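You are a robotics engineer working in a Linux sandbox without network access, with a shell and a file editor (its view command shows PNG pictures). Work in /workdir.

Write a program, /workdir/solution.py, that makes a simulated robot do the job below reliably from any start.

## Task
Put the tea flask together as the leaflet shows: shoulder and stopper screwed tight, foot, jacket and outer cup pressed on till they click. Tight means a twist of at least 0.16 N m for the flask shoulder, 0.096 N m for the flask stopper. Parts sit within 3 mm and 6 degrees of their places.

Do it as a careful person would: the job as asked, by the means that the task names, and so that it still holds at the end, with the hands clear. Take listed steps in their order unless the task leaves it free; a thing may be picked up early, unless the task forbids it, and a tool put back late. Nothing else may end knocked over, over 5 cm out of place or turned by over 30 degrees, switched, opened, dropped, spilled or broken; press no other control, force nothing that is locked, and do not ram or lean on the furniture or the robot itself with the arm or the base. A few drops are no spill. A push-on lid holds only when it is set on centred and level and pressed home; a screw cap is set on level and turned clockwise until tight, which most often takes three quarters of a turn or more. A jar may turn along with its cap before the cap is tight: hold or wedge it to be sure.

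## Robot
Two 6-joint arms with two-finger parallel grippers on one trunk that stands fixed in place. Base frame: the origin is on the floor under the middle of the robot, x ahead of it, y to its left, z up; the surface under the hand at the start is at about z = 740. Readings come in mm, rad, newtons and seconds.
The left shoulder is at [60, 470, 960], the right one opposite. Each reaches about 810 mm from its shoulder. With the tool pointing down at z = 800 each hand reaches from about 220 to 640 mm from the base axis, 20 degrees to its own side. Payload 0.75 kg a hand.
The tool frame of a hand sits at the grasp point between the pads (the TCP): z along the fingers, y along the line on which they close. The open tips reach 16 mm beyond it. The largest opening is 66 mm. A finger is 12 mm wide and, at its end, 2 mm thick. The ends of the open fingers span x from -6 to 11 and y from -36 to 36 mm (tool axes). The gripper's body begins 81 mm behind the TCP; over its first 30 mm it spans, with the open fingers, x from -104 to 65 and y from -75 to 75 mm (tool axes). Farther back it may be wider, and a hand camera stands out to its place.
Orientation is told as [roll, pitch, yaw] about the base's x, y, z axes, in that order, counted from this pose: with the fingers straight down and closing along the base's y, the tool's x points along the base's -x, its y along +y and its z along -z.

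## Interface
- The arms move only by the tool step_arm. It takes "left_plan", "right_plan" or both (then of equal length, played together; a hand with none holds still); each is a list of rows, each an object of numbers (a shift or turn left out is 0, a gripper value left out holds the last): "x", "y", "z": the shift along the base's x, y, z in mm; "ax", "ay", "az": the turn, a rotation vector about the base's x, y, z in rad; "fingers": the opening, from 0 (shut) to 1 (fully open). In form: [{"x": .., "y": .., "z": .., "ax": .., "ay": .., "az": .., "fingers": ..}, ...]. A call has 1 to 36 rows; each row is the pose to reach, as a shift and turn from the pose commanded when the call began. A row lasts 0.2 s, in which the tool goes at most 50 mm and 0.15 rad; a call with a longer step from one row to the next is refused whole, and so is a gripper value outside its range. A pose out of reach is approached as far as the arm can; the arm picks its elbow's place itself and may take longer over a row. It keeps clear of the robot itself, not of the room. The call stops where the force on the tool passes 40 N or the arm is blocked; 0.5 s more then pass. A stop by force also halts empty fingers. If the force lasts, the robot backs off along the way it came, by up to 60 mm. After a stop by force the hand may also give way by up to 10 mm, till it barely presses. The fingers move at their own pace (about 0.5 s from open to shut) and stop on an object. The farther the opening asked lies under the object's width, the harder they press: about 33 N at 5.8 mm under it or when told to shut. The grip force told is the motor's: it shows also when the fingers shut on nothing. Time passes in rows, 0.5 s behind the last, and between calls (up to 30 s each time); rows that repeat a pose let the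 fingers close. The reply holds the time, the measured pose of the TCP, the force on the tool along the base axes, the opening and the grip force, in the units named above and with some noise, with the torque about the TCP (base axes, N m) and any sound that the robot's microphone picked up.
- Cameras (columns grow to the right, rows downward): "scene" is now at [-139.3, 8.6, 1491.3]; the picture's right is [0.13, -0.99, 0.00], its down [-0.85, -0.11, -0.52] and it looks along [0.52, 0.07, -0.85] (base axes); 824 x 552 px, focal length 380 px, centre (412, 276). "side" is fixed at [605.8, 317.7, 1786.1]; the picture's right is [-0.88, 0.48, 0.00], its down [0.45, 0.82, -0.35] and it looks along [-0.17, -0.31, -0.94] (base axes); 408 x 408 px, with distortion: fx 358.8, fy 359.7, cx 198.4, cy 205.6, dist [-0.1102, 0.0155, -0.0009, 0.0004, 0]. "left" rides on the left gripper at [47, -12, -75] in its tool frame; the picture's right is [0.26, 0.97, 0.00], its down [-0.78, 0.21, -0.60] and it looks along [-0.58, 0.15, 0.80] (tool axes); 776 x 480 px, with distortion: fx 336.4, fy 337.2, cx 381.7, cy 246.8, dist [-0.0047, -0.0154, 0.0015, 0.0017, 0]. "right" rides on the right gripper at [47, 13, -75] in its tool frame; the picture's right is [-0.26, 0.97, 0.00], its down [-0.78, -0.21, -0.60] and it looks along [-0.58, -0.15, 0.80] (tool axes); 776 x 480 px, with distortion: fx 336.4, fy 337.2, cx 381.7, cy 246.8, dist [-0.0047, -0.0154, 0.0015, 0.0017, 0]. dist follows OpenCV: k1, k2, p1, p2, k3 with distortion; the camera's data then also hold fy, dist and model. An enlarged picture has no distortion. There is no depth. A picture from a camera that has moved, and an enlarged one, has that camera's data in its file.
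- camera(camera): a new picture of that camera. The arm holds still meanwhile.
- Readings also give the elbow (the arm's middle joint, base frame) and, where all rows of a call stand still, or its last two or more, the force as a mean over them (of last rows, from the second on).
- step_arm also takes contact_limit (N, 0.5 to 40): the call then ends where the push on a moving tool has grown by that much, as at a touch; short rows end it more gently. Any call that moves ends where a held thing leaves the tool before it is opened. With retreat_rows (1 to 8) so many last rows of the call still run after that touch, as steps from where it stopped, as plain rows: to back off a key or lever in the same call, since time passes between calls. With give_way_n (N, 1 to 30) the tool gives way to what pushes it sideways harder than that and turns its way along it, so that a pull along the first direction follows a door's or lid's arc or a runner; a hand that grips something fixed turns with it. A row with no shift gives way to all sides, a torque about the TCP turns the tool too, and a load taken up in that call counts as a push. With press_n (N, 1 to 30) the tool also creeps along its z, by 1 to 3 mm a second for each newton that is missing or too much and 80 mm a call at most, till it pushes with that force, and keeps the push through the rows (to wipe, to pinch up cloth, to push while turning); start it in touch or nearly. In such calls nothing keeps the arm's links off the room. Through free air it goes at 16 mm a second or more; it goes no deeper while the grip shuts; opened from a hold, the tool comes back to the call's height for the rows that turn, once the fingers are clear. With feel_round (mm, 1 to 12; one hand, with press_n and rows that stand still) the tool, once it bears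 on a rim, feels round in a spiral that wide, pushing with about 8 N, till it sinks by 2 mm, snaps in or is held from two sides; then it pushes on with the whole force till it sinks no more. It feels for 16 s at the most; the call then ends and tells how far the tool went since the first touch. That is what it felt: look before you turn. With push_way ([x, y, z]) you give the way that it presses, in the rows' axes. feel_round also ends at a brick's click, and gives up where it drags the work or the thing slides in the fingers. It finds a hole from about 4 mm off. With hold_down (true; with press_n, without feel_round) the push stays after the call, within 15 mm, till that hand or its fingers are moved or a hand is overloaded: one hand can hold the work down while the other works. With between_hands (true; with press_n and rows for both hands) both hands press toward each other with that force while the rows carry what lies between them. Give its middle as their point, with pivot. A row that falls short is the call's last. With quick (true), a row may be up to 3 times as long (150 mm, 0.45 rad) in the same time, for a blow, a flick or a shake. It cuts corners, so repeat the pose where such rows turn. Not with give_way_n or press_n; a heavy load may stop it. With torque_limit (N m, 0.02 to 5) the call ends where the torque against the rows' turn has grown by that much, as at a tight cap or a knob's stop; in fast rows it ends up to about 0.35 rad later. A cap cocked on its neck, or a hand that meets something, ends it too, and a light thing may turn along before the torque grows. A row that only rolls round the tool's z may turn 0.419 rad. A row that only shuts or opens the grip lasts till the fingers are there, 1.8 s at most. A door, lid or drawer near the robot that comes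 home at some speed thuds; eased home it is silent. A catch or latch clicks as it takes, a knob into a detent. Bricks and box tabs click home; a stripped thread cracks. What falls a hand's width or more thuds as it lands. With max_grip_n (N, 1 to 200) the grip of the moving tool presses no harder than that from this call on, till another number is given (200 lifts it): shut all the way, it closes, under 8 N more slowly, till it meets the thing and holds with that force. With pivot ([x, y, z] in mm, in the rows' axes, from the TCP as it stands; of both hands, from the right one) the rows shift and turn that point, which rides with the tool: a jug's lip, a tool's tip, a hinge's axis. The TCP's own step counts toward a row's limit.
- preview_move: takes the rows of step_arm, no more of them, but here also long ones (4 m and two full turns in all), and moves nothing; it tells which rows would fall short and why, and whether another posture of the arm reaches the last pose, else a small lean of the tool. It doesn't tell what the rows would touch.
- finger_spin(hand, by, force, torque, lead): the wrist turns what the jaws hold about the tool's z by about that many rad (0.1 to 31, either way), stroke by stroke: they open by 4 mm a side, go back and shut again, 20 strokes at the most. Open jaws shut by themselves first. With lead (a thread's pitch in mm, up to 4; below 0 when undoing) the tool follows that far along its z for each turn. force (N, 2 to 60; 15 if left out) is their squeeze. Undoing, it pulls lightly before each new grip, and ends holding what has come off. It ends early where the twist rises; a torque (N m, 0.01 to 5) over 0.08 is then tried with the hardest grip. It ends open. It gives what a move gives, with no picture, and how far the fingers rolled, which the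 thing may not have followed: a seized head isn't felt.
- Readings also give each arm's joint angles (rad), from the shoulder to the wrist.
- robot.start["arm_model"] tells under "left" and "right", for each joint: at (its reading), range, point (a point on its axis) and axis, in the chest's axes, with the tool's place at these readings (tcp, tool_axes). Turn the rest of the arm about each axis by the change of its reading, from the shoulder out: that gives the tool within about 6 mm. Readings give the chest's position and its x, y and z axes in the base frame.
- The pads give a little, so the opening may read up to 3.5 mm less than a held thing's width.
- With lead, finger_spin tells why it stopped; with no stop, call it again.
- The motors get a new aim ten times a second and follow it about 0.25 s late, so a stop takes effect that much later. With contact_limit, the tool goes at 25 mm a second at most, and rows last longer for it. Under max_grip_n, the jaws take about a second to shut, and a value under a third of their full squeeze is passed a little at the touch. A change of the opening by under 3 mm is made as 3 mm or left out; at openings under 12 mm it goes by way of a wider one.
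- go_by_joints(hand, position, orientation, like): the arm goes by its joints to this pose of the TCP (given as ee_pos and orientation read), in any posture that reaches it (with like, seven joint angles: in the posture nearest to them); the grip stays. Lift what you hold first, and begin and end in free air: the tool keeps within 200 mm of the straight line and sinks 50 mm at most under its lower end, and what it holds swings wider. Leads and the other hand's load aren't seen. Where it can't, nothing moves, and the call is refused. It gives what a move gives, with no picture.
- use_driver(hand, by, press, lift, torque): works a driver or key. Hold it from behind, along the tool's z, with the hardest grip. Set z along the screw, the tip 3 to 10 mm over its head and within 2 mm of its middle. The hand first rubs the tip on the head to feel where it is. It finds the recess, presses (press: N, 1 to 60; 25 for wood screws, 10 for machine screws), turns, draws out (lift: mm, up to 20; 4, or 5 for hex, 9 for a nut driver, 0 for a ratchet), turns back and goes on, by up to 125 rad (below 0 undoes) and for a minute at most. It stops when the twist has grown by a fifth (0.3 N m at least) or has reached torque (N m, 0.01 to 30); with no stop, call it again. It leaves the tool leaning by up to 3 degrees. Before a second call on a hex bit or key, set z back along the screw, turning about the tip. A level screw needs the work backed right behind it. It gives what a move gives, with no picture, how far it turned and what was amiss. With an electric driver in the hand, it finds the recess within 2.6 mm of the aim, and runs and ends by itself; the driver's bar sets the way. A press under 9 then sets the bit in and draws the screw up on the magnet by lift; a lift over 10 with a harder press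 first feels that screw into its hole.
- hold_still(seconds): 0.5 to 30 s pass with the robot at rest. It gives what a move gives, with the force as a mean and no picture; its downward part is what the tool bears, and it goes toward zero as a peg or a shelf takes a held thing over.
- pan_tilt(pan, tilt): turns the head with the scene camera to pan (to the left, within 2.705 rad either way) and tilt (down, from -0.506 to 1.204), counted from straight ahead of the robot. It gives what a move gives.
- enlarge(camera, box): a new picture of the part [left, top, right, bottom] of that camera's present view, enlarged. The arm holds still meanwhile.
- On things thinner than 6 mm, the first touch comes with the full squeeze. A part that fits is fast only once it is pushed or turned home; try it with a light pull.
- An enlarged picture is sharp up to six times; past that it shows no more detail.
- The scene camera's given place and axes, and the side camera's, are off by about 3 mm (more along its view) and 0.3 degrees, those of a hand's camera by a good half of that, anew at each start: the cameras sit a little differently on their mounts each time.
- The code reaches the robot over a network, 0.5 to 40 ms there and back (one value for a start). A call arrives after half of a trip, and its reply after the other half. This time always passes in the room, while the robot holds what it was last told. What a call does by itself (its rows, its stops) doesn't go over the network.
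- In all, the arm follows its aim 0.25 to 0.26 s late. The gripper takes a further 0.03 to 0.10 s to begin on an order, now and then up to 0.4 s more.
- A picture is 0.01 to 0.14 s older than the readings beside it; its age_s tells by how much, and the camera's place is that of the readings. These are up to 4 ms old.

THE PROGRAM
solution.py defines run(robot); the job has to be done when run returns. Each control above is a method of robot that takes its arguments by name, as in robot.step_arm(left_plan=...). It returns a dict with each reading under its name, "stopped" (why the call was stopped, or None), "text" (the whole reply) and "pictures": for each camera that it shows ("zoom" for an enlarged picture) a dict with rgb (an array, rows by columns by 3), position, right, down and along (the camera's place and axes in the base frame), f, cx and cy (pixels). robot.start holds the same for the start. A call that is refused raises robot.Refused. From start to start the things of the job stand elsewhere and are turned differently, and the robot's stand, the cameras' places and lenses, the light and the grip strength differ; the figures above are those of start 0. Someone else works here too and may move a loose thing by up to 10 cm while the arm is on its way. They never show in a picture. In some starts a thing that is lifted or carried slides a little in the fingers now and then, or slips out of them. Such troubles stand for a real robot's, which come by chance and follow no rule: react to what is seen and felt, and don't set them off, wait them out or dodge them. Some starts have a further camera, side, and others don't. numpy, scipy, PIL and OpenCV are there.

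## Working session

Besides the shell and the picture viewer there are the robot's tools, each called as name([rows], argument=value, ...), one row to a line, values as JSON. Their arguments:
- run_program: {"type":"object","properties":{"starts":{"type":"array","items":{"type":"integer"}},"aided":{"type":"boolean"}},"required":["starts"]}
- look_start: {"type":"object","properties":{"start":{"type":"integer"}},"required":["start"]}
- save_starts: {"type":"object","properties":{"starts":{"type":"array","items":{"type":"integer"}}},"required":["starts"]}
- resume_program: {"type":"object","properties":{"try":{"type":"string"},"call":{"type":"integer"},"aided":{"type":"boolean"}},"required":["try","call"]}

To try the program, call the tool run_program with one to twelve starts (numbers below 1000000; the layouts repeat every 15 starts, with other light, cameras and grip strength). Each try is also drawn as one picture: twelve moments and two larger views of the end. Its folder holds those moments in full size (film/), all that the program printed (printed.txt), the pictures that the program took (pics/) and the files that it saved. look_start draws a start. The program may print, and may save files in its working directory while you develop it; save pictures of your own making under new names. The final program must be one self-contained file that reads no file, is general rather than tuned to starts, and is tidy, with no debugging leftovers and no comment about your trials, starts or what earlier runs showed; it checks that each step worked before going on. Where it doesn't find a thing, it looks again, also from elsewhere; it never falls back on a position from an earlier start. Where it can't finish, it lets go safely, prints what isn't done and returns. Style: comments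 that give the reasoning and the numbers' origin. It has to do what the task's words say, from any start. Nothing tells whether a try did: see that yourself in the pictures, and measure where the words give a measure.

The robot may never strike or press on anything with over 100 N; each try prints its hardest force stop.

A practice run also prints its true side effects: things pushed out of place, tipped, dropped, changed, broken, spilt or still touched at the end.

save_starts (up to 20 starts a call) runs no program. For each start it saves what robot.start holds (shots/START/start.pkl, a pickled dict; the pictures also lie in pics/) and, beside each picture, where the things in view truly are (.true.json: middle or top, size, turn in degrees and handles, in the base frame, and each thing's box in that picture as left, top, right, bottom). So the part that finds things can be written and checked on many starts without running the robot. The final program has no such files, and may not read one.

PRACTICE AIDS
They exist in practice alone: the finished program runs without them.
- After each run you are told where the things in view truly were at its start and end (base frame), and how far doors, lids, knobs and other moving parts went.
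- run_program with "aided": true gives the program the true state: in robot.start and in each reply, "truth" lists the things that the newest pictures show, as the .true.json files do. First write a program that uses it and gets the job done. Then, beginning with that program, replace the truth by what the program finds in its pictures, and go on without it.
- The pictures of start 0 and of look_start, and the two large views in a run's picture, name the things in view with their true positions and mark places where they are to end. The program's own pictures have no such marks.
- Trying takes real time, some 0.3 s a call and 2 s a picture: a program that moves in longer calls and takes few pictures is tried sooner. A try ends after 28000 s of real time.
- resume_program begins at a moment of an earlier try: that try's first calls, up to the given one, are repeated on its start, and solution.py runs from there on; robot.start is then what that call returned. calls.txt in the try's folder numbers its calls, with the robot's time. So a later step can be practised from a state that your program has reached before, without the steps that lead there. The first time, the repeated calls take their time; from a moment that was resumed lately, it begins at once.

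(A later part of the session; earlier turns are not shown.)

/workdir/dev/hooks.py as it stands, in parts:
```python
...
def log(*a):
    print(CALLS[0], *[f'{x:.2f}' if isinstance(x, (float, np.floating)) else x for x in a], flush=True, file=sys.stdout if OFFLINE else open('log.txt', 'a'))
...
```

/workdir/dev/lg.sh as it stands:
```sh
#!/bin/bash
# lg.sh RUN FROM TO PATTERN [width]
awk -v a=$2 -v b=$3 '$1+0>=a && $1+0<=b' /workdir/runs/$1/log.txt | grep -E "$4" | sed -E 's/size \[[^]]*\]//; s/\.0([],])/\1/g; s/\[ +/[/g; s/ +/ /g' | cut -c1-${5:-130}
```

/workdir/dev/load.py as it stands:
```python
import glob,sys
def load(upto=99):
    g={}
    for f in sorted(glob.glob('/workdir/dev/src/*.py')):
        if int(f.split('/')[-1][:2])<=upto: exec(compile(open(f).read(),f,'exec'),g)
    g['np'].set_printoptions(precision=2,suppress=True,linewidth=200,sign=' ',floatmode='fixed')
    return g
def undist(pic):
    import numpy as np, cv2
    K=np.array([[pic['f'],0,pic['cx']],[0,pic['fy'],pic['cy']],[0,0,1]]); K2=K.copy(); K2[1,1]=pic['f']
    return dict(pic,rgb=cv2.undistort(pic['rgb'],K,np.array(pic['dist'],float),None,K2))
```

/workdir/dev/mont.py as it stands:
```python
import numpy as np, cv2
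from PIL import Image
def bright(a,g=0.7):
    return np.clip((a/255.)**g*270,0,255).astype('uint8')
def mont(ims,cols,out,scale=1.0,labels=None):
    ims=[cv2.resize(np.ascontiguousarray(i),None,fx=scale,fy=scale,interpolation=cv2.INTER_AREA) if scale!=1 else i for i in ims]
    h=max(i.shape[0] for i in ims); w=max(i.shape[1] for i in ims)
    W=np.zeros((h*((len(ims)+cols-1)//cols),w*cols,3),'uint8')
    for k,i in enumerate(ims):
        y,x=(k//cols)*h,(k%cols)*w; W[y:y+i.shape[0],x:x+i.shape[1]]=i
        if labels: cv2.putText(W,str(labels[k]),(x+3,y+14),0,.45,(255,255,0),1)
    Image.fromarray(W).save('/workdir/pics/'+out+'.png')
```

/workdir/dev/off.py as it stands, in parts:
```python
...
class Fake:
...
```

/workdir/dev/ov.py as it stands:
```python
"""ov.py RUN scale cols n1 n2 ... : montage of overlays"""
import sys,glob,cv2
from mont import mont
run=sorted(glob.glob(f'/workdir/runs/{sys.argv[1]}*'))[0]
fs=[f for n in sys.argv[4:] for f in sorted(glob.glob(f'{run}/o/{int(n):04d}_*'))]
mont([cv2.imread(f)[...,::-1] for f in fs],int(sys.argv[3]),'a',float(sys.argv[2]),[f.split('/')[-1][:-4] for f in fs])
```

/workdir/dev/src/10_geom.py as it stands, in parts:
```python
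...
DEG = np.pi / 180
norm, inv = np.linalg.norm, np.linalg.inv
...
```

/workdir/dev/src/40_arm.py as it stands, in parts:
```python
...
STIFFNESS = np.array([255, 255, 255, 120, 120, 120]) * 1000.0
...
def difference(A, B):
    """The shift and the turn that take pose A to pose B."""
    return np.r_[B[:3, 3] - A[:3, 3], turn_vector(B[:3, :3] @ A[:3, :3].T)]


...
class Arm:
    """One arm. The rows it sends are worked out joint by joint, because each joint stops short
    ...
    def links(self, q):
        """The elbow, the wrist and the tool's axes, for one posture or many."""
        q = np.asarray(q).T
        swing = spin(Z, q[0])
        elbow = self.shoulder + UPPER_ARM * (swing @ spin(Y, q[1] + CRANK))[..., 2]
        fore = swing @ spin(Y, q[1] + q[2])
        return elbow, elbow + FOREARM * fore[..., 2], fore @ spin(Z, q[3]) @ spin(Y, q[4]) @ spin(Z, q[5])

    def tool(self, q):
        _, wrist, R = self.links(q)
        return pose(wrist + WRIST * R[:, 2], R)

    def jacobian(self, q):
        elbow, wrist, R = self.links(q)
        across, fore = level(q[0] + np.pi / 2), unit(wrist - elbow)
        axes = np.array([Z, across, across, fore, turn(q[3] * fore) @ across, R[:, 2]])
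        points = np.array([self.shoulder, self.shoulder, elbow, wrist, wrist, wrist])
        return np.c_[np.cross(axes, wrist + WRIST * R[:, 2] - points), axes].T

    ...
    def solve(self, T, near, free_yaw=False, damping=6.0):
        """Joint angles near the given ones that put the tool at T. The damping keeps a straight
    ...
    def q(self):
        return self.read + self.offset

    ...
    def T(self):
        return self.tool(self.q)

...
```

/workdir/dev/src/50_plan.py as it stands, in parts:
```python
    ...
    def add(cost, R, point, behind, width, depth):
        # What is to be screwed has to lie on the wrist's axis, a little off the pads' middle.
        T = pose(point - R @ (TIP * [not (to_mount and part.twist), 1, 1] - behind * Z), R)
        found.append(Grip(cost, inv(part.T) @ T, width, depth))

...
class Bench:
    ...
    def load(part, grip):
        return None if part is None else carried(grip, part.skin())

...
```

```bash
cd /workdir/dev && cat > a_.py <<'E'
from off import *
from scipy.optimize import minimize
D=pickle.load(open('errs.pkl','rb')); arms={h:Arm(Fake(),h) for h in ('left','right')}
def feats(a,q):
    J=a.jacobian(q); T=a.tool(q); R=T[:3,:3]; p=T[:3,3]; W=a.links(np.r_[q[:5],0])[2]; O=np.zeros((3,3))
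    el,wr,_=a.links(q)
    grav=J[2]/STIFFNESS*1000   # sag
    return dict(j123=J[:,:3]*DEG,j4=J[:,3:4]*DEG,j5=J[:,4:5]*DEG,j6=J[:,5:]*DEG,base=np.r_[np.eye(3),O],brot=np.r_[np.cross(np.eye(3),p-[-140,0,1490]).T,np.eye(3)]*DEG,
      trot=np.r_[O,R]*DEG,wrot=np.r_[O,W]*DEG,tsh=np.r_[R,O],wsh=np.r_[W,O],jrot=np.r_[np.zeros((3,6)),J[3:]]*DEG,sag=J*grav*DEG)
seqs=[]
for r,S in D.items():
    for h in arms:
        a=arms[h]; s=[(tag,feats(a,read),difference(a.tool(read),a.tool(q)),read,a) for hh,tag,read,q,c in S if hh==h]
        if len(s)>2: seqs.append((r,h,s))
keys=list(seqs[0][2][0][1])
def nll(x,use):
    v=np.exp(x); tot=0
    for r,h,s in seqs:
        F=np.vstack([np.hstack([f[k]*v[i] for i,k in enumerate(use)]) for _,f,e,_,_ in s]); y=np.concatenate([t[2] for t in s])
        K=F@F.T+np.diag(np.tile(np.repeat([v[-2],v[-1]*DEG],3)**2,len(s))); L=np.linalg.cholesky(K); z=np.linalg.solve(L,y)
        tot+=.5*z@z+np.log(np.diag(L)).sum()
    return tot
def report(pred):
    out=collections.defaultdict(list)
    for r,h,s in seqs:
        seen=set()
        for i,(tag,f,e,read,a) in enumerate(s):
            d=e-pred(s[:i],s[i]); z=a.tool(read)[:3,2]
            kind=h[0]+(' watch' if tag=='watch' else ' side' if (h=='right' and 'jacket' in tag and read[4]<0) or tag in('landed liner','landed jacket') else ' down')
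            if kind not in seen: seen.add(kind); kind+='1'
            out[kind].append((norm(d[:3]+np.cross(d[3:],65*z)),norm(d[3:])/DEG))
    print('  ',' | '.join(f"{k} {np.mean(v,0)[0]:.0f}/{np.max(v,0)[0]:.0f}mm {np.mean(v,0)[1]:.1f}/{np.max(v,0)[1]:.1f}" for k,v in sorted(out.items())))
def old(prev,cur):
    E=[np.r_[e[:3],e[3:]@a.links(np.r_[q[:5],0])[2]] for t,f,e,q,a in prev if 'gripped' in t]
    m=np.median(E or [np.zeros(6)],0); return np.r_[m[:3],cur[4].links(np.r_[cur[3][:5],0])[2]@m[3:]]
print('old'); report(old); print('zero'); report(lambda p,c:np.zeros(6))
for use in (keys,['j123','j4','j5','j6','base'],['j123','j4','j5','j6','base','wrot']):
    o=minimize(nll,np.zeros(len(use)+2),args=(use,),method='L-BFGS-B',options=dict(maxiter=25)); v=np.exp(o.x); print(round(o.fun),dict(zip(use+['n','nr'],v.round(2).tolist())))
    def gp(prev,cur):
        if not prev: return np.zeros(6)
        g=lambda t:np.hstack([t[1][k]*v[i] for i,k in enumerate(use)])
        w=1/np.repeat([v[-2],v[-1]*DEG],3); F=np.vstack([g(t)*w[:,None] for t in prev]); y=np.concatenate([t[2]*w for t in prev])
        return g(cur)@np.linalg.solve(F.T@F+np.eye(F.shape[1]),F.T@y)
    report(gp)
E
OMP_NUM_THREADS=1 python3 a_.py
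```

```text
old
   l down 3/17mm 1.6/8.3 | l down1 7/12mm 2.3/5.5 | l side 14/31mm 2.3/4.6 | l side1 12/34mm 2.0/3.9 | r down 4/14mm 1.5/3.8 | r down1 8/17mm 3.1/7.4 | r side 10/18mm 4.0/8.4 | r side1 12/20mm 3.4/5.0 | r watch 7/19mm 2.3/7.8 | r watch1 9/19mm 3.3/5.5
zero
   l down 7/19mm 3.1/10.4 | l down1 7/12mm 2.3/5.5 | l side 15/31mm 3.2/7.2 | l side1 13/31mm 2.1/4.4 | r down 6/15mm 2.9/7.1 | r down1 8/17mm 3.1/7.4 | r side 15/25mm 4.9/8.9 | r side1 14/25mm 4.0/7.9 | r watch 9/19mm 3.5/8.2 | r watch1 9/19mm 3.3/5.5
-4556 {'j123': 0.44, 'j4': 2.17, 'j5': 1.34, 'j6': 1.26, 'base': 4.79, 'brot': 0.24, 'trot': 0.32, 'wrot': 1.0, 'tsh': 0.4, 'wsh': 1.05, 'jrot': 0.86, 'sag': 0.04, 'n': 1.2, 'nr': 0.96}
   l down 2/14mm 1.5/8.4 | l down1 7/12mm 2.3/5.5 | l side 3/6mm 2.6/7.3 | l side1 5/11mm 2.4/8.1 | r down 3/8mm 1.3/3.4 | r down1 5/15mm 1.9/3.8 | r side 3/8mm 2.9/7.7 | r side1 5/15mm 2.1/3.8 | r watch 2/14mm 1.0/6.0 | r watch1 9/19mm 3.3/5.5
-4277 {'j123': 0.44, 'j4': 2.21, 'j5': 1.38, 'j6': 1.64, 'base': 4.41, 'n': 1.36, 'nr': 1.15}
   l down 2/14mm 1.6/8.0 | l down1 7/12mm 2.3/5.5 | l side 5/11mm 3.9/12.2 | l side1 5/10mm 2.7/8.4 | r down 3/10mm 1.4/3.7 | r down1 6/14mm 1.9/4.2 | r side 4/8mm 3.0/8.0 | r side1 5/15mm 2.2/4.8 | r watch 2/16mm 1.1/6.5 | r watch1 9/19mm 3.3/5.5
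-4361 {'j123': 0.42, 'j4': 2.13, 'j5': 1.35, 'j6': 1.56, 'base': 4.46, 'wrot': 0.56, 'n': 1.37, 'nr': 1.07}
   l down 2/14mm 1.6/8.1 | l down1 7/12mm 2.3/5.5 | l side 4/8mm 3.6/10.6 | l side1 5/10mm 2.4/7.3 | r down 3/10mm 1.4/3.5 | r down1 6/14mm 1.9/4.1 | r side 4/8mm 2.9/7.9 | r side1 5/14mm 2.1/4.7 | r watch 2/15mm 1.1/5.9 | r watch1 9/19mm 3.3/5.5
```

```bash
cd /workdir/dev && ./lg.sh 029_start25 660 700 "." 220 | head -14; echo; ./lg.sh 029_start27 440 620 "inspect|landed|seated|TROUBLE|held|found|!!" 215 | cut -c1-215 | sed -E 's/ host \[[^]]*\]//; s/ cam \[[^]]*\] \[[^]]*\]//' | head -50
```

```text
675 flask [0.28 0.22] [0.22 0.02] [0.72 0.90]
675 found shoulder (array([177.00, 513.57, 767.00]), array([-0.00, 0.00, 1.00])) TRUE [382, 130, 939] tilt 0 yaw 101.0 z [912, 966]
675 ==== checkpoint shoulder sim 1331.2 real 2927 cpu 421
678 TROUBLE shoulder the hands have no room to work on the shoulder
686 flask [0.07 0.17] [0.00 -0.01] [0.71 0.90]
686 found shoulder (array([177.14, 552.66, 767.00]), array([-0.00, -0.00, 1.00])) TRUE [382, 130, 939] tilt 0 yaw 101.0 z [912, 966]
686 ==== checkpoint shoulder sim 1345.2 real 2956 cpu 433
687 TROUBLE shoulder the hands have no room to work on the shoulder
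695 flask [0.06 0.17] [-0.00 -0.01] [0.71 0.89]
695 found shoulder None TRUE [382, 130, 939] tilt 0 yaw 101.0 z [912, 966]
695 ==== checkpoint shoulder sim 1357.2 real 2981 cpu 444
699 inspect shoulder flask [-0.42 0.20] host [-0.23 -0.01] loose [-1.43 -1.27 2.94] [-0.07 0.43 -0.00] cam [1.42 -4.52 -3.97] [3.63 0.93 -5.31] [0.93 0.95 0.87 0.90] [152 117 181 202] H [0.96 93.00 0.88 130.00] 0.00
699 seated? shoulder 1.67 5.95 0.44 False TRUE [382, 130, 939] tilt 0 yaw 101.0 z [912, 966]

446 held gasket [1.59 1.25 0.47] [-0.11 0.22 -0.00] 0.96 3.80 TRUE [560, 97, 784] tilt 1 yaw 37.0 z [779, 790]
449 held gasket [-0.07 -0.01 -0.06] [0.10 -0.10 0.00] 0.96 3.80 TRUE [387, 120, 969] tilt 3 yaw 112.0 z [963, 975]
453 inspect gasket flask [-0.06 -0.04] loose [3.02 1.45 1.41] [-2.23 1.11 -0.02] [0.99 0.89 0.00 0.87] [74 253 0 424] H [0.90 67.00 0.88 39.00] 0.29
457 inspect gasket flask [0.07 0.05] loose [-0.70 -1.47 0.71] [1.23 -0.88 0.01] [0.98 0.88 0.00 0.88] [125 277 0 389] H [0.95 42.00 0.89 15.00] 0.26
463 inspect gasket flask [0.02 -0.01] loose [-0.18 -0.02 -0.10] [-0.09 0.26 -0.00] [0.98 0.89 0.00 0.88] [120 278 0 384] H [0.95 41.00 0.88 12.00] 0.32
474 inspect gasket flask [0.18 -0.10] loose [0.76 0.64 3.56] [-1.30 -2.72 0.01] [0.57 0.87 0.00 0.88] [100 341 0 339] H [0.86 54.00 0.00 0.00] 0.53
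474 landed gasket 12.33 TRUE [386, 122, 939] tilt 17 yaw 110.0 z [925, 953]
478 inspect gasket flask [-3.25 -4.96] loose [1.33 -1.85 21.28] [-5.81 -6.36 -0.12] [0.84 0.78 0.00 0.47] [115 346 0 410] H [0.24 101.00 0.00 0.00] 0.43
480 inspect gasket flask [-4.40 -5.65] loose [-0.41 -3.31 21.16] [-7.43 -6.24 -0.20] [0.86 0.87 0.00 0.46] [84 284 0 413] H [0.36 73.00 0.64 11.00] 0.45
480 TROUBLE gasket the gasket cannot be made out at the flask
500 inspect gasket flask [-0.20 -0.04] loose [-8.81 -6.31 1.23] [-9.85 -9.55 -0.23] [0.90 0.91 0.96 0.81] [85 274 116 461] H [0.90 42.00 0.90 60.00] 0.29
500 seated? gasket 0.50 13.77 16.96 False TRUE [378, 118, 939] tilt 17 yaw 107.0 z [925, 954]
524 !! step_arm [] stopped in row 4 (left hand): the force on the tool passed its limit at 40 N (the readings are from after the stop); the commanded pose is now the measured one
524 TROUBLE gasket the left arm did not get there: stopped in row 4 (left hand): the force on the tool passed its limit at 40 N (the readings are from after the stop); the commanded pose is now the measured one
544 inspect gasket flask [-0.21 -0.02] loose [-0.71 0.25 -0.29] [0.68 1.14 -0.08] [0.91 0.91 0.97 0.81] [86 273 117 461] H [0.93 40.00 0.91 58.00] 0.27
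544 seated? gasket 0.48 13.45 15.67 False TRUE [378, 118, 939] tilt 15 yaw 107.0 z [926, 952]
568 !! step_arm [] stopped in row 5 (left hand): the force on the tool passed its limit at 40 N (the readings are from after the stop); the commanded pose is now the measured one
568 TROUBLE gasket the left arm did not get there: stopped in row 5 (left hand): the force on the tool passed its limit at 40 N (the readings are from after the stop); the commanded pose is now the measured one
588 inspect gasket flask [-0.21 0.03] loose [-0.18 0.02 -1.27] [3.75 5.91 -0.41] [0.93 0.90 0.97 0.81] [84 274 115 461] H [0.95 43.00 0.96 59.00] 0.31
588 seated? gasket 0.30 12.06 8.92 False TRUE [378, 118, 937] tilt 8 yaw 108.0 z [928, 947]
620 inspect gasket flask [-0.41 0.23] loose [-0.82 0.80 -0.44] [-0.35 0.01 0.00] [0.96 0.88 0.95 0.81] [76 327 90 460] H [0.94 67.00 0.93 62.00] 0.30
620 seated? gasket 0.56 -0.44 0.32 False TRUE [377, 118, 925] tilt 0 yaw 109.0 z [920, 930]
```

```bash
cd /workdir/dev && ./lg.sh 029_start27 463 475 "line|lower" 120; ./lg.sh 029_start27 500 524 "press|lower" 120 | tail -14;  ./lg.sh 029_start27 588 620 "press" 120; echo; ./lg.sh 029_start41 650 779 "landed|seated|TROUBLE|line 204" 150; python3 ov.py 029_start27 0.6 1 463 474 500
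```

```text
463 line 204 [-0.41 -0.03 -1.52] 0.27 [-4.36 6.10 -1.28]
464 lower 0.48 [-0.19 0.39 -2.02] [0.65 -1.75 2.39]
465 lower 2.28 [-0.20 0.38 -0.81] [0.72 -1.52 2.31]
466 lower 4.08 [0.10 0.36 0.20] [0.84 -1.19 2.72]
467 lower 5.88 [-0.11 0.89 0.09] [0.36 -0.99 2.51]
468 lower 7.68 [0.27 0.58 1.49] [0.41 -0.85 4.25]
469 lower 1.38 [0.49 0.97 1.46] [-2.04 2.77 2.59]
470 lower 6.38 [0.47 0.58 3.76] [-0.11 -0.52 5.08]
471 lower 11.38 [1.05 1.25 5.18] [-0.16 -1.01 10.83]
509 lower 2.00 [0.05 0.14 -0.70] [0.52 -0.65 2.83]
510 lower 4.50 [-0.04 0.13 0.03] [0.32 -0.71 2.79]
511 lower 7.00 [0.53 -0.67 1.24] [0.72 -0.61 3.35]
512 lower 9.50 [-0.11 -0.01 -0.64] [1.47 -1.42 4.19]
513 lower 12.00 [0.26 -0.40 1.15] [1.11 -0.70 2.94]
514 lower 14.50 [0.53 -0.91 0.28] [1.07 -0.74 3.33]
515 lower 17.00 [1.32 -1.44 2.71] [4.07 -3.48 10.26]
517 press 3.50 [1.04 -1.15 0.01] [3.40 -2.68 10.45]
518 press 7.00 [0.82 -0.92 -0.11] [2.22 -1.49 14.26]
519 press 10.50 [0.63 -0.71 -0.20] [4.00 -3.76 17.99]
520 press 14.00 [0.32 -0.38 -0.21] [3.57 -3.38 20.06]
521 press 17.50 [0.03 -0.07 -0.22] [1.66 -1.56 21.98]
522 press 21.00 [0.22 -0.28 -0.32] [4.42 -4.32 27.04]
523 press 24.50 [-0.35 0.33 -0.43] [4.30 -4.37 29.46]
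605 press 3.50 [-0.92 -0.99 -0.23] [-1.85 1.79 5.20]
606 press 7.00 [-1.01 -1.00 -0.61] [-0.13 -0.04 8.99]
607 press 10.50 [-1.15 -0.58 -3.41] [-0.16 0.12 11.19]
608 press 10.50 [-1.24 -0.68 -5.00] [2.23 -1.55 12.77]
609 press 10.50 [-0.99 -0.76 -6.59] [2.04 -1.94 12.71]
610 press 10.50 [-1.18 -0.55 -8.09] [1.67 -1.62 12.67]
611 press 10.50 [-1.00 -0.64 -9.86] [1.87 -1.88 12.53]
612 press 10.50 [-1.12 -0.51 -10.59] [1.94 -1.92 13.80]
613 press 14.00 [-0.72 -1.05 -10.85] [2.34 -2.13 20.42]
614 press 17.50 [-0.74 -1.04 -10.87] [4.38 -4.07 26.87]
615 press 21.00 [-1.05 -0.52 -10.86] [3.55 -3.29 29.74]
616 press 24.50 [-1.05 -0.43 -10.86] [3.95 -3.60 32.48]

652 line 204 [-0.54 -0.22 0.17] 0.71 [-5.09 6.30 -1.93]
662 landed gasket 15.61 TRUE [376, 159, 942] tilt 9 yaw -13.0 z [932, 951]
666 seated? gasket 0.24 16.26 9.55 False TRUE [377, 159, 941] tilt 9 yaw -13.0 z [931, 951]
699 seated? gasket 0.10 15.09 14.32 False TRUE [378, 158, 940] tilt 14 yaw -12.0 z [927, 953]
726 seated? gasket 0.28 11.92 2.71 False TRUE [378, 159, 937] tilt 2 yaw -13.0 z [931, 943]
726 TROUBLE gasket the gasket does not sit as it should
749 seated? gasket 0.58 11.62 3.77 False TRUE [378, 159, 937] tilt 2 yaw -13.0 z [931, 943]
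779 seated? gasket 0.60 -0.25 0.60 False TRUE [378, 159, 925] tilt 0 yaw -13.0 z [920, 930]
```

View /workdir/pics/a.png

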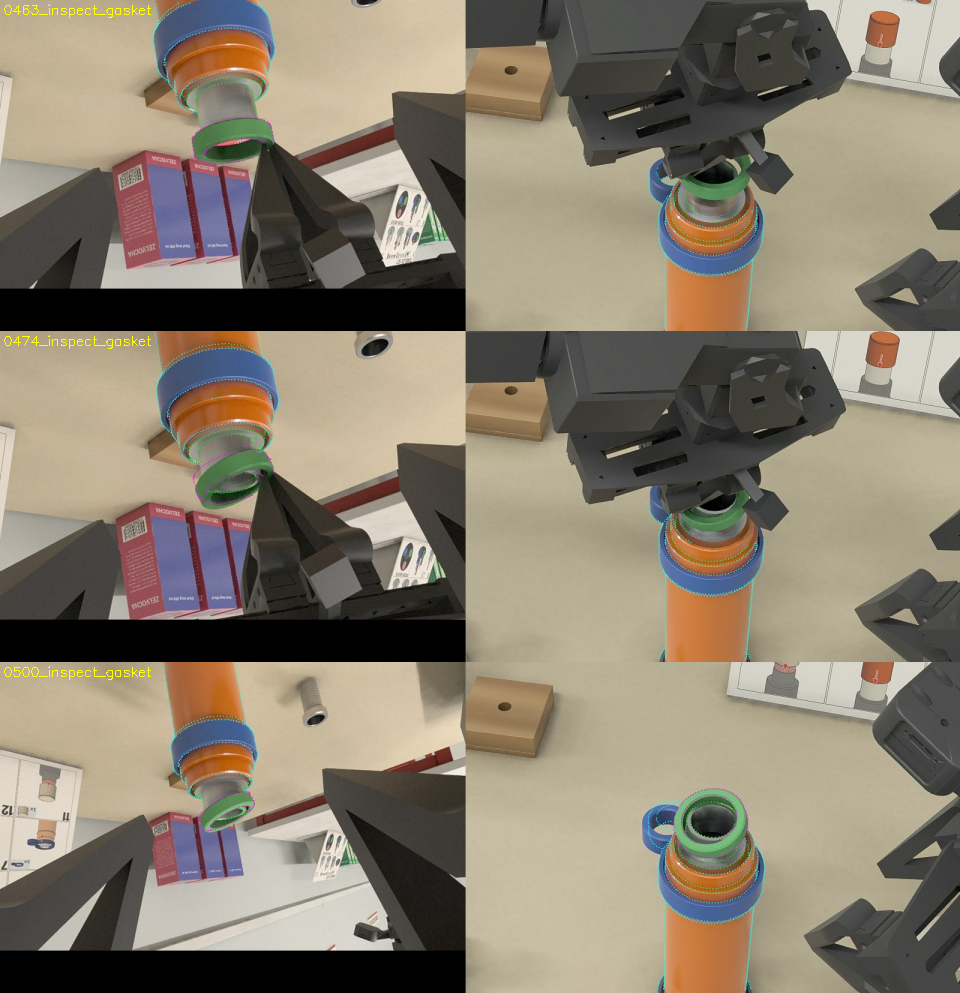

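```bash
cd /workdir/runs && for r in 02[789]_start*/; do echo -n "$r "; awk '/checkpoint gasket/{s=1} /checkpoint strainer/{s=0} s&&/ press /{match($0,/\] \[[^]]*\]/); f=$NF; z=$0; sub(/\].*/,"",z); n=split(z,w," "); zz=w[n]; p=1} s&&/landed|seated/{match($0,/tilt [0-9]+/); t=substr($0,RSTART+5,RLENGTH-5); match($0,/[0-9.]+\] size/); h=substr($0,RSTART,3); if(p) printf "(p %.0f %.0fN) ", zz, f; p=0; printf "%s %s/%s ", substr($2,1,1), h, t} END{print ""}' $r/log.txt; done; cd ../dev; ./lg.sh 029_start41 666 726 "press|lower|miss 0" 90 | awk '{printf "%s | ", $0} NR%2==0{print ""}' | head -30
```

```text
027_start10/ l 942/9 s 941/9 (p -14 38N) s 925/0 
027_start12/ l 943/5 s 943/5 (p -7 31N) s 938/8 (p -12 32N) s 925/0 
027_start13/ l 943/3 s 943/3 (p -19 33N) s 925/0 
027_start4/ l 944/3 l 945/1 l 943/4 l 944/2 l 943/3 l 943/4 l 942/4 s 942/4 (p -16 31N) s 925/0 
027_start6/ l 943/12 s 943/12 (p -16 34N) s 925/0 
027_start7/ l 942/5 s 942/5 (p -16 35N) s 925/0 
027_start8/ 
027_start9/ 
028_start15/ l 943/7 s 943/7 (p -17 34N) s 925/0 
028_start18/ l 942/5 s 942/5 (p -16 38N) s 925/0 
028_start20/ l 941/10 s 941/10 (p -14 35N) s 925/0 
028_start23/ l 941/6 s 941/7 (p -14 32N) s 925/0 
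028_start24/ l 942/7 s 942/7 (p -19 35N) s 925/0 
028_start26/ 
028_start29/ l 942/6 s 942/6 (p -15 33N) s 925/0 
028_start6/ l 941/10 s 941/10 (p -15 33N) s 925/0 
029_start16/ l 941/9 s 941/10 (p -14 32N) s 925/0 
029_start17/ l 941/4 s 941/4 (p -15 36N) s 925/0 
029_start19/ l 942/6 s 942/6 (p -15 37N) s 925/0 
029_start22/ l 941/10 s 941/10 (p -14 33N) s 925/0 
029_start25/ l 942/2 s 942/2 (p -15 37N) s 925/0 
029_start27/ l 939/17 s 939/17 (p -0 29N) s 939/15 (p -8 31N) s 937/8 (p -11 32N) s 925/0 
029_start28/ l 941/8 s 941/8 (p -15 32N) s 925/0 
029_start41/ l 942/9 s 941/9 (p -1 34N) s 940/14 (p -4 32N) s 937/2 s 937/2 (p -13 36N) s 925/0 
672 miss 0 [0.50 -0.35 -6.60] 0.30 | 678 miss 0 [0.10 0.69 1.00] 0.23 | 
679 lower 2.00 [0.16 1.03 -0.61] [1.87 -1.82 2.84] | 680 lower 4.50 [-0.11 1.15 -0.13] [1.39 -1.80 2.67] | 
681 lower 7.00 [0.53 0.60 1.53] [0.56 -0.54 3.11] | 682 lower 9.50 [0.30 0.78 1.53] [0.90 -1.19 3.01] | 
683 lower 12.00 [0.51 0.71 0.92] [1.18 -1.13 3.01] | 684 lower 14.50 [0.71 0.36 1.66] [0.68 -1.07 4.58] | 
685 lower 17.00 [0.74 0.28 3.14] [0.26 -0.38 5.36] | 686 lower 19.50 [1.52 -0.48 5.51] [1.38 -1.37 9.42] | 
688 press 3.50 [0.72 0.50 0.09] [0.86 -0.86 9.19] | 689 press 7.00 [0.53 0.37 0.03] [-0.53 0.55 9.17] | 
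690 press 10.50 [0.24 0.43 -0.02] [0.56 -0.34 13.51] | 691 press 14.00 [0.55 0.18 -0.28] [3.00 -3.23 18.85] | 
692 press 17.50 [0.68 0.15 -0.35] [2.29 -2.80 21.42] | 693 press 21.00 [0.78 0.27 -0.38] [3.47 -3.74 25.35] | 
694 press 24.50 [0.58 -0.12 -0.46] [3.76 -3.47 28.70] | 695 press 28.00 [0.58 -0.12 -0.56] [4.19 -4.66 34.08] | 
704 miss 0 [0.14 -0.11 -7.83] 0.25 | 707 miss 0 [0.20 -0.08 -0.64] 0.12 | 
708 lower 2.00 [0.70 -0.46 -0.28] [0.92 -0.80 3.00] | 709 lower 4.50 [0.75 0.06 -0.82] [0.45 -1.01 3.12] | 
710 lower 7.00 [0.58 -0.14 0.58] [0.77 -0.52 4.87] | 711 lower 9.50 [0.31 -0.01 0.95] [0.93 -0.54 6.39] | 
712 lower 12.00 [0.77 -0.29 2.53] [0.27 -0.16 6.55] | 713 lower 14.50 [0.14 0.28 2.14] [0.16 -0.18 7.58] | 
715 press 3.50 [-0.14 -0.07 -0.15] [0.33 0.16 6.70] | 716 press 7.00 [-1.02 -0.01 -3.56] [0.31 -1.07 8.03] | 
717 press 7.00 [-0.07 -0.65 -3.44] [-1.46 1.59 11.82] | 718 press 10.50 [0.13 -0.51 -3.50] [1.20 -1.34 16.40] | 
719 press 14.00 [0.02 -0.40 -3.59] [0.14 -0.06 20.09] | 720 press 17.50 [-0.48 0.14 -3.85] [-1.33 2.21 24.93] | 
721 press 21.00 [-0.27 0.06 -3.99] [0.68 -0.04 29.23] | 722 press 24.50 [-0.18 -0.12 -4.00] [2.24 -2.11 32.41] | 
```

```bash
cd /workdir/dev && cat src/60_survey.py; python3 - <<'E'
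import cv2,glob
im=cv2.imread(glob.glob('/workdir/runs/029_start25/o/0675_survey.jpg')[0]); print(im.shape)
cv2.imwrite('/workdir/pics/a.png',cv2.resize(im,None,fx=.5,fy=.5,interpolation=cv2.INTER_AREA))
E
```

```text
# ------------------------------------------------------------------ survey

CELL, LUMP_HEIGHT = 2.0, 25.0
# Colours relative to the table's, which takes out the light and the camera's cast: the
# logarithms of brightness, of red over green and of blue over green. Measured in pictures.
STEEL, BLACK, ORANGE = (-0.25, -0.07, 0.15), (-1.28, -0.06, 0.17), (-0.37, 0.56, -0.47)
COLOURS = {'boot': (-0.56, -0.11, 0.22), 'foot': BLACK, 'cushion': (-0.23, 0.07, -0.88), 'liner': STEEL,
           'jacket': ORANGE, 'loop': (-0.7, -0.34, 0.65), 'gasket': (-0.38, -0.62, -0.32), 'strainer': STEEL,
           'shoulder': BLACK, 'stopper': (-0.58, 0.91, 0.1), 'inner cup': (0.26, -0.05, 0.08), 'outer cup': ORANGE}


def disc(diameter):
    return cv2.getStructuringElement(cv2.MORPH_ELLIPSE, (int(diameter / CELL) | 1,) * 2)


def opened(mask, diameter):
    """The mask without what is narrower than that. Beyond its border it counts as set."""
    margin = int(diameter / CELL)
    whole = cv2.morphologyEx(np.pad(mask, margin, constant_values=True).astype('u1'), cv2.MORPH_OPEN, disc(diameter))
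    return whole[margin:-margin, margin:-margin] > 0


def widened(mask, by):
    return cv2.dilate(mask.astype('u1'), disc(2 * by)) > 0


def resting_poses(part):
    """The kinds of pose in which a part may rest with its middle over the origin, each kind with
    its odds: short parts are laid out upright, and lie otherwise only after a fall."""
    def poses(turns, height):
        return [pose((TABLE + height) * Z - R @ (part.height / 2 * Z), R) for R in turns]
    yaws, kinds = spin(Z, np.arange(24) * 15 * DEG), []
    if not part.long:
        kinds.append((1.0, poses(yaws if len(part.shapes) > 1 else yaws[:1], part.height / 2)))
    if not part.long and part.name not in ('loop', 'gasket'):
        kinds.append((0.5, poses([turn(np.pi * X)], part.height / 2)))
    if part.height > part.radius:
        kinds.append((1.0 if part.long else 0.8, poses(yaws @ turn(np.pi / 2 * Y), part.radius - 0.5)))
    return kinds


class Ground:
    """A picture redrawn on the table's plane, in which parts are found by colour and shape.

    busy    the cells that are not bare table     large  those of them that are far wider than a part
    area    the cells that are searched           known  those hidden by something that has been found
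    """

    def __init__(self, view):
        self.view, self.eye = view, view.T[:3, 3]
        x, y = np.meshgrid(np.arange(140, 1000, CELL), np.arange(-520, 820, CELL), indexing='ij')
        self.points = np.stack([x, y, np.full_like(x, TABLE)], -1)
        self.rays = (self.points - self.eye) / norm(self.points - self.eye, axis=2, keepdims=True)
        pixels, depths = view.project(self.points)
        seen = (depths > 1) & ((pixels > 1) & (pixels < view.size - 2)).all(2)
        logs = np.log(cv2.remap(cv2.blur(view.rgb, (3, 3)), pixels.astype('f4'), None, cv2.INTER_LINEAR) + 15.0)
        logs = logs @ np.array([[1 / 3, 1, 0], [1 / 3, -1, -1], [1 / 3, 0, 1]])
        # The table fills most of the area, and its colour changes smoothly across it.
        terms = np.stack([(x / 500) ** i * (y / 500) ** j for i in range(3) for j in range(3 - i)], -1)
        inside = seen & (x > 250) & (x < 700) & (y > -400) & (y < 650)
        self.colours = logs - np.median(logs[inside], 0)
        for _ in range(3):
            plain = inside & (norm(self.colours / [0.2, 0.06, 0.06], axis=2) < 1)
            self.colours = logs - terms @ np.linalg.lstsq(terms[plain], logs[plain], None)[0]
        # Shadows only darken the table.
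        self.busy = ~seen | (norm((self.colours + [0.2, 0, 0]) / [0.42, 0.1, 0.085], axis=2) > 1)
        labels = cv2.connectedComponents(opened(~self.busy, 14).astype('u1'))[1]
        solid = labels != np.bincount(labels[inside & (labels > 0)]).argmax()
        # A wide disc cuts corners, and a narrow one puts them back.
        self.large = opened(solid, 50) & widened(opened(solid, 170), 40)
        self.known = np.zeros_like(seen)
        self.area = seen & (x > AREA[0][0]) & (x < AREA[0][1]) & (y > AREA[1][0]) & (y < AREA[1][1])

    def shape_of(self, body):
        """The cells that the body covers."""
        sight = body.centre - self.eye
        extent = max(norm(np.abs(shape.at + shape.section[:, 1:] * Z - body.middle) + shape.radius * (X + Y), axis=1).max()
                     for shape in body.shapes)
        near = self.rays @ unit(sight) > np.cos(extent / norm(sight))
        near[near] = body.hides(self.points[near] - Z, self.eye)
        return near

    def explain(self, body):
        self.known |= widened(self.shape_of(body), 3)

    def hides(self, thing):
        """Whether the place where the thing last was is largely behind what has been found."""
        shape = thing.T is not None and self.shape_of(thing.body())
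        return np.any(shape) and self.known[shape].mean() > 0.4

    def under(self, cell, height):
        """The place on the table of what shows in that cell from that height."""
        point = self.points[cell]
        return (point + (self.eye - point) * height / (self.eye[2] - TABLE)) * [1, 1, 0]

    def overlaps(self, match, body, reach=15):
        """How well (0 to 1) the body's shape covers a patch of the matching colour and no more,
        at the best of the shifts up to so many cells, and that shift. In `match` a cell is 2
        where the colour is right, 1 where it is not, and 0 where that cannot be told."""
        shape = self.shape_of(body)
        if not shape.any():
            return 0.0, np.zeros(3)
        y, x, width, height = cv2.boundingRect(shape.astype('u1'))

        def cut(cells, margin):
            return np.pad(cells, 20)[x + 20 - margin:x + 20 + height + margin, y + 20 - margin:y + 20 + width + margin].astype('f4')
        shape, match, free = cut(shape, 5), cut(match > 1, 5 + reach), cut(match > 0, 5 + reach)
        inside, around, visible = (cv2.matchTemplate(cells, mask, cv2.TM_CCORR) for cells, mask in
                                   ((match, shape), (match, widened(shape, 9).astype('f4')), (free, shape)))
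        scores = inside / (np.maximum(visible, 0.6 * shape.sum()) + 2 * (around - inside))
        best = np.unravel_index(scores.argmax(), scores.shape)
        return scores.max(), CELL * np.r_[np.subtract(best, reach), 0]

    def guesses(self, part, match, kinds):
        """Rough poses, with their odds, in which the part would cover patches of its colour."""
        width = 0.5 * np.sqrt(part.radius * max(part.radius, part.height))
        patches, middle = cv2.GaussianBlur((match > 1).astype('f4'), (0, 0), width / CELL), part.height / 2 * Z
        found = []
        for _ in range(8):
            cell = np.unravel_index(patches.argmax(), patches.shape)
            if patches[cell] < 0.1:
                break
            patches[norm(self.points - self.points[cell], axis=2) < 2.2 * part.radius] = 0
            for odds, poses in kinds:
                place = self.under(cell, carried(poses[0], middle)[2] - TABLE)
                tries = [(*self.overlaps(match, Body(part.shapes, shifted(T, place), middle=middle)), T) for T in poses]
                for overlap, shift, T in sorted(tries, key=lambda one: -one[0])[:4 if odds == 1 else 2]:
                    found.append((overlap, odds, shifted(T, place + shift)))
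        found.sort(key=lambda one: -one[0])
        return [(odds, T) for overlap, odds, T in found[:12] if overlap > 0.3]

    def find(self, part, others, fallen, fringe=False):
        """The part's pose, or None. Colour tells where to try, and its edges decide. A part close
        before something large merges with it: in that `fringe` the edges must fit well."""
        spread = [0.7, 0.09, 0.12] + 0.22 * norm(COLOURS[part.name][1:]) * (Y + Z)
        free = self.area & ~self.known & (widened(~self.large, 80) if fringe else ~self.large)
        match = free * (1 + ((norm((self.colours - COLOURS[part.name]) / spread, axis=2) < 1) & self.busy))
        best, found = 0, None
        for odds, T in self.guesses(part, match, resting_poses(part)[:3 if fallen else 1]):
            lying = abs(T[2, 2]) < 0.7
            body = Body(part.shapes, T, (10, 10, 0.7 * lying), (0.02 * lying, 0.02 * lying, 0.15), part.height / 2 * Z)
            search([self.view], [body], others, [(body, body, on_table(8 if lying else 22))])
            (support, count), overlap = self.view.support(body, others), self.overlaps(match, body, 1)[0]
            # A pose that explains more edges counts for more.
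            score = odds * overlap * (support - 0.55) * count
            STATS.append((part.name, round(float(score), 2), round(float(support), 2), round(float(overlap), 2), body.centre.round(), body.T[:3, 2].round(2)))  #dbg
            if support > (0.8 if fringe else 0.66) and overlap > 0.3 and score > best:
                best, found = score, body.T
        return found

    def obstacles(self):
        """What is neither table nor part: low lumps, and the ground taken by the tall things
        that stand at the back."""
        left_over = opened((self.busy | self.large) & ~self.known, 22)
        beside = widened(self.large, 15)
        count, labels = cv2.connectedComponents((left_over & self.area & ~beside).astype('u1'))
        lumps = []
        for blob in (labels == label for label in range(1, count)):
            # Its top, the brightest face and as high as the wooden block's, lies over ground that it covers.
            light = self.colours[..., 0]
            top = self.under(opened(blob & (light > np.median(light[blob]) - 0.1), 10), LUMP_HEIGHT)
            top = top[(blob | self.known)[tuple(((top - self.points[0, 0])[:, :2] / CELL).round().astype(int).clip(0).T)]]
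            if len(top) * CELL ** 2 > 1000:
                lumps.append(Lump(top, LUMP_HEIGHT))
        walls = self.points[::4, ::4][(left_over & beside & (self.points[..., 0] > 600))[::4, ::4]]
        return lumps, cKDTree(walls[:, :2])
(892, 1761, 3)
```

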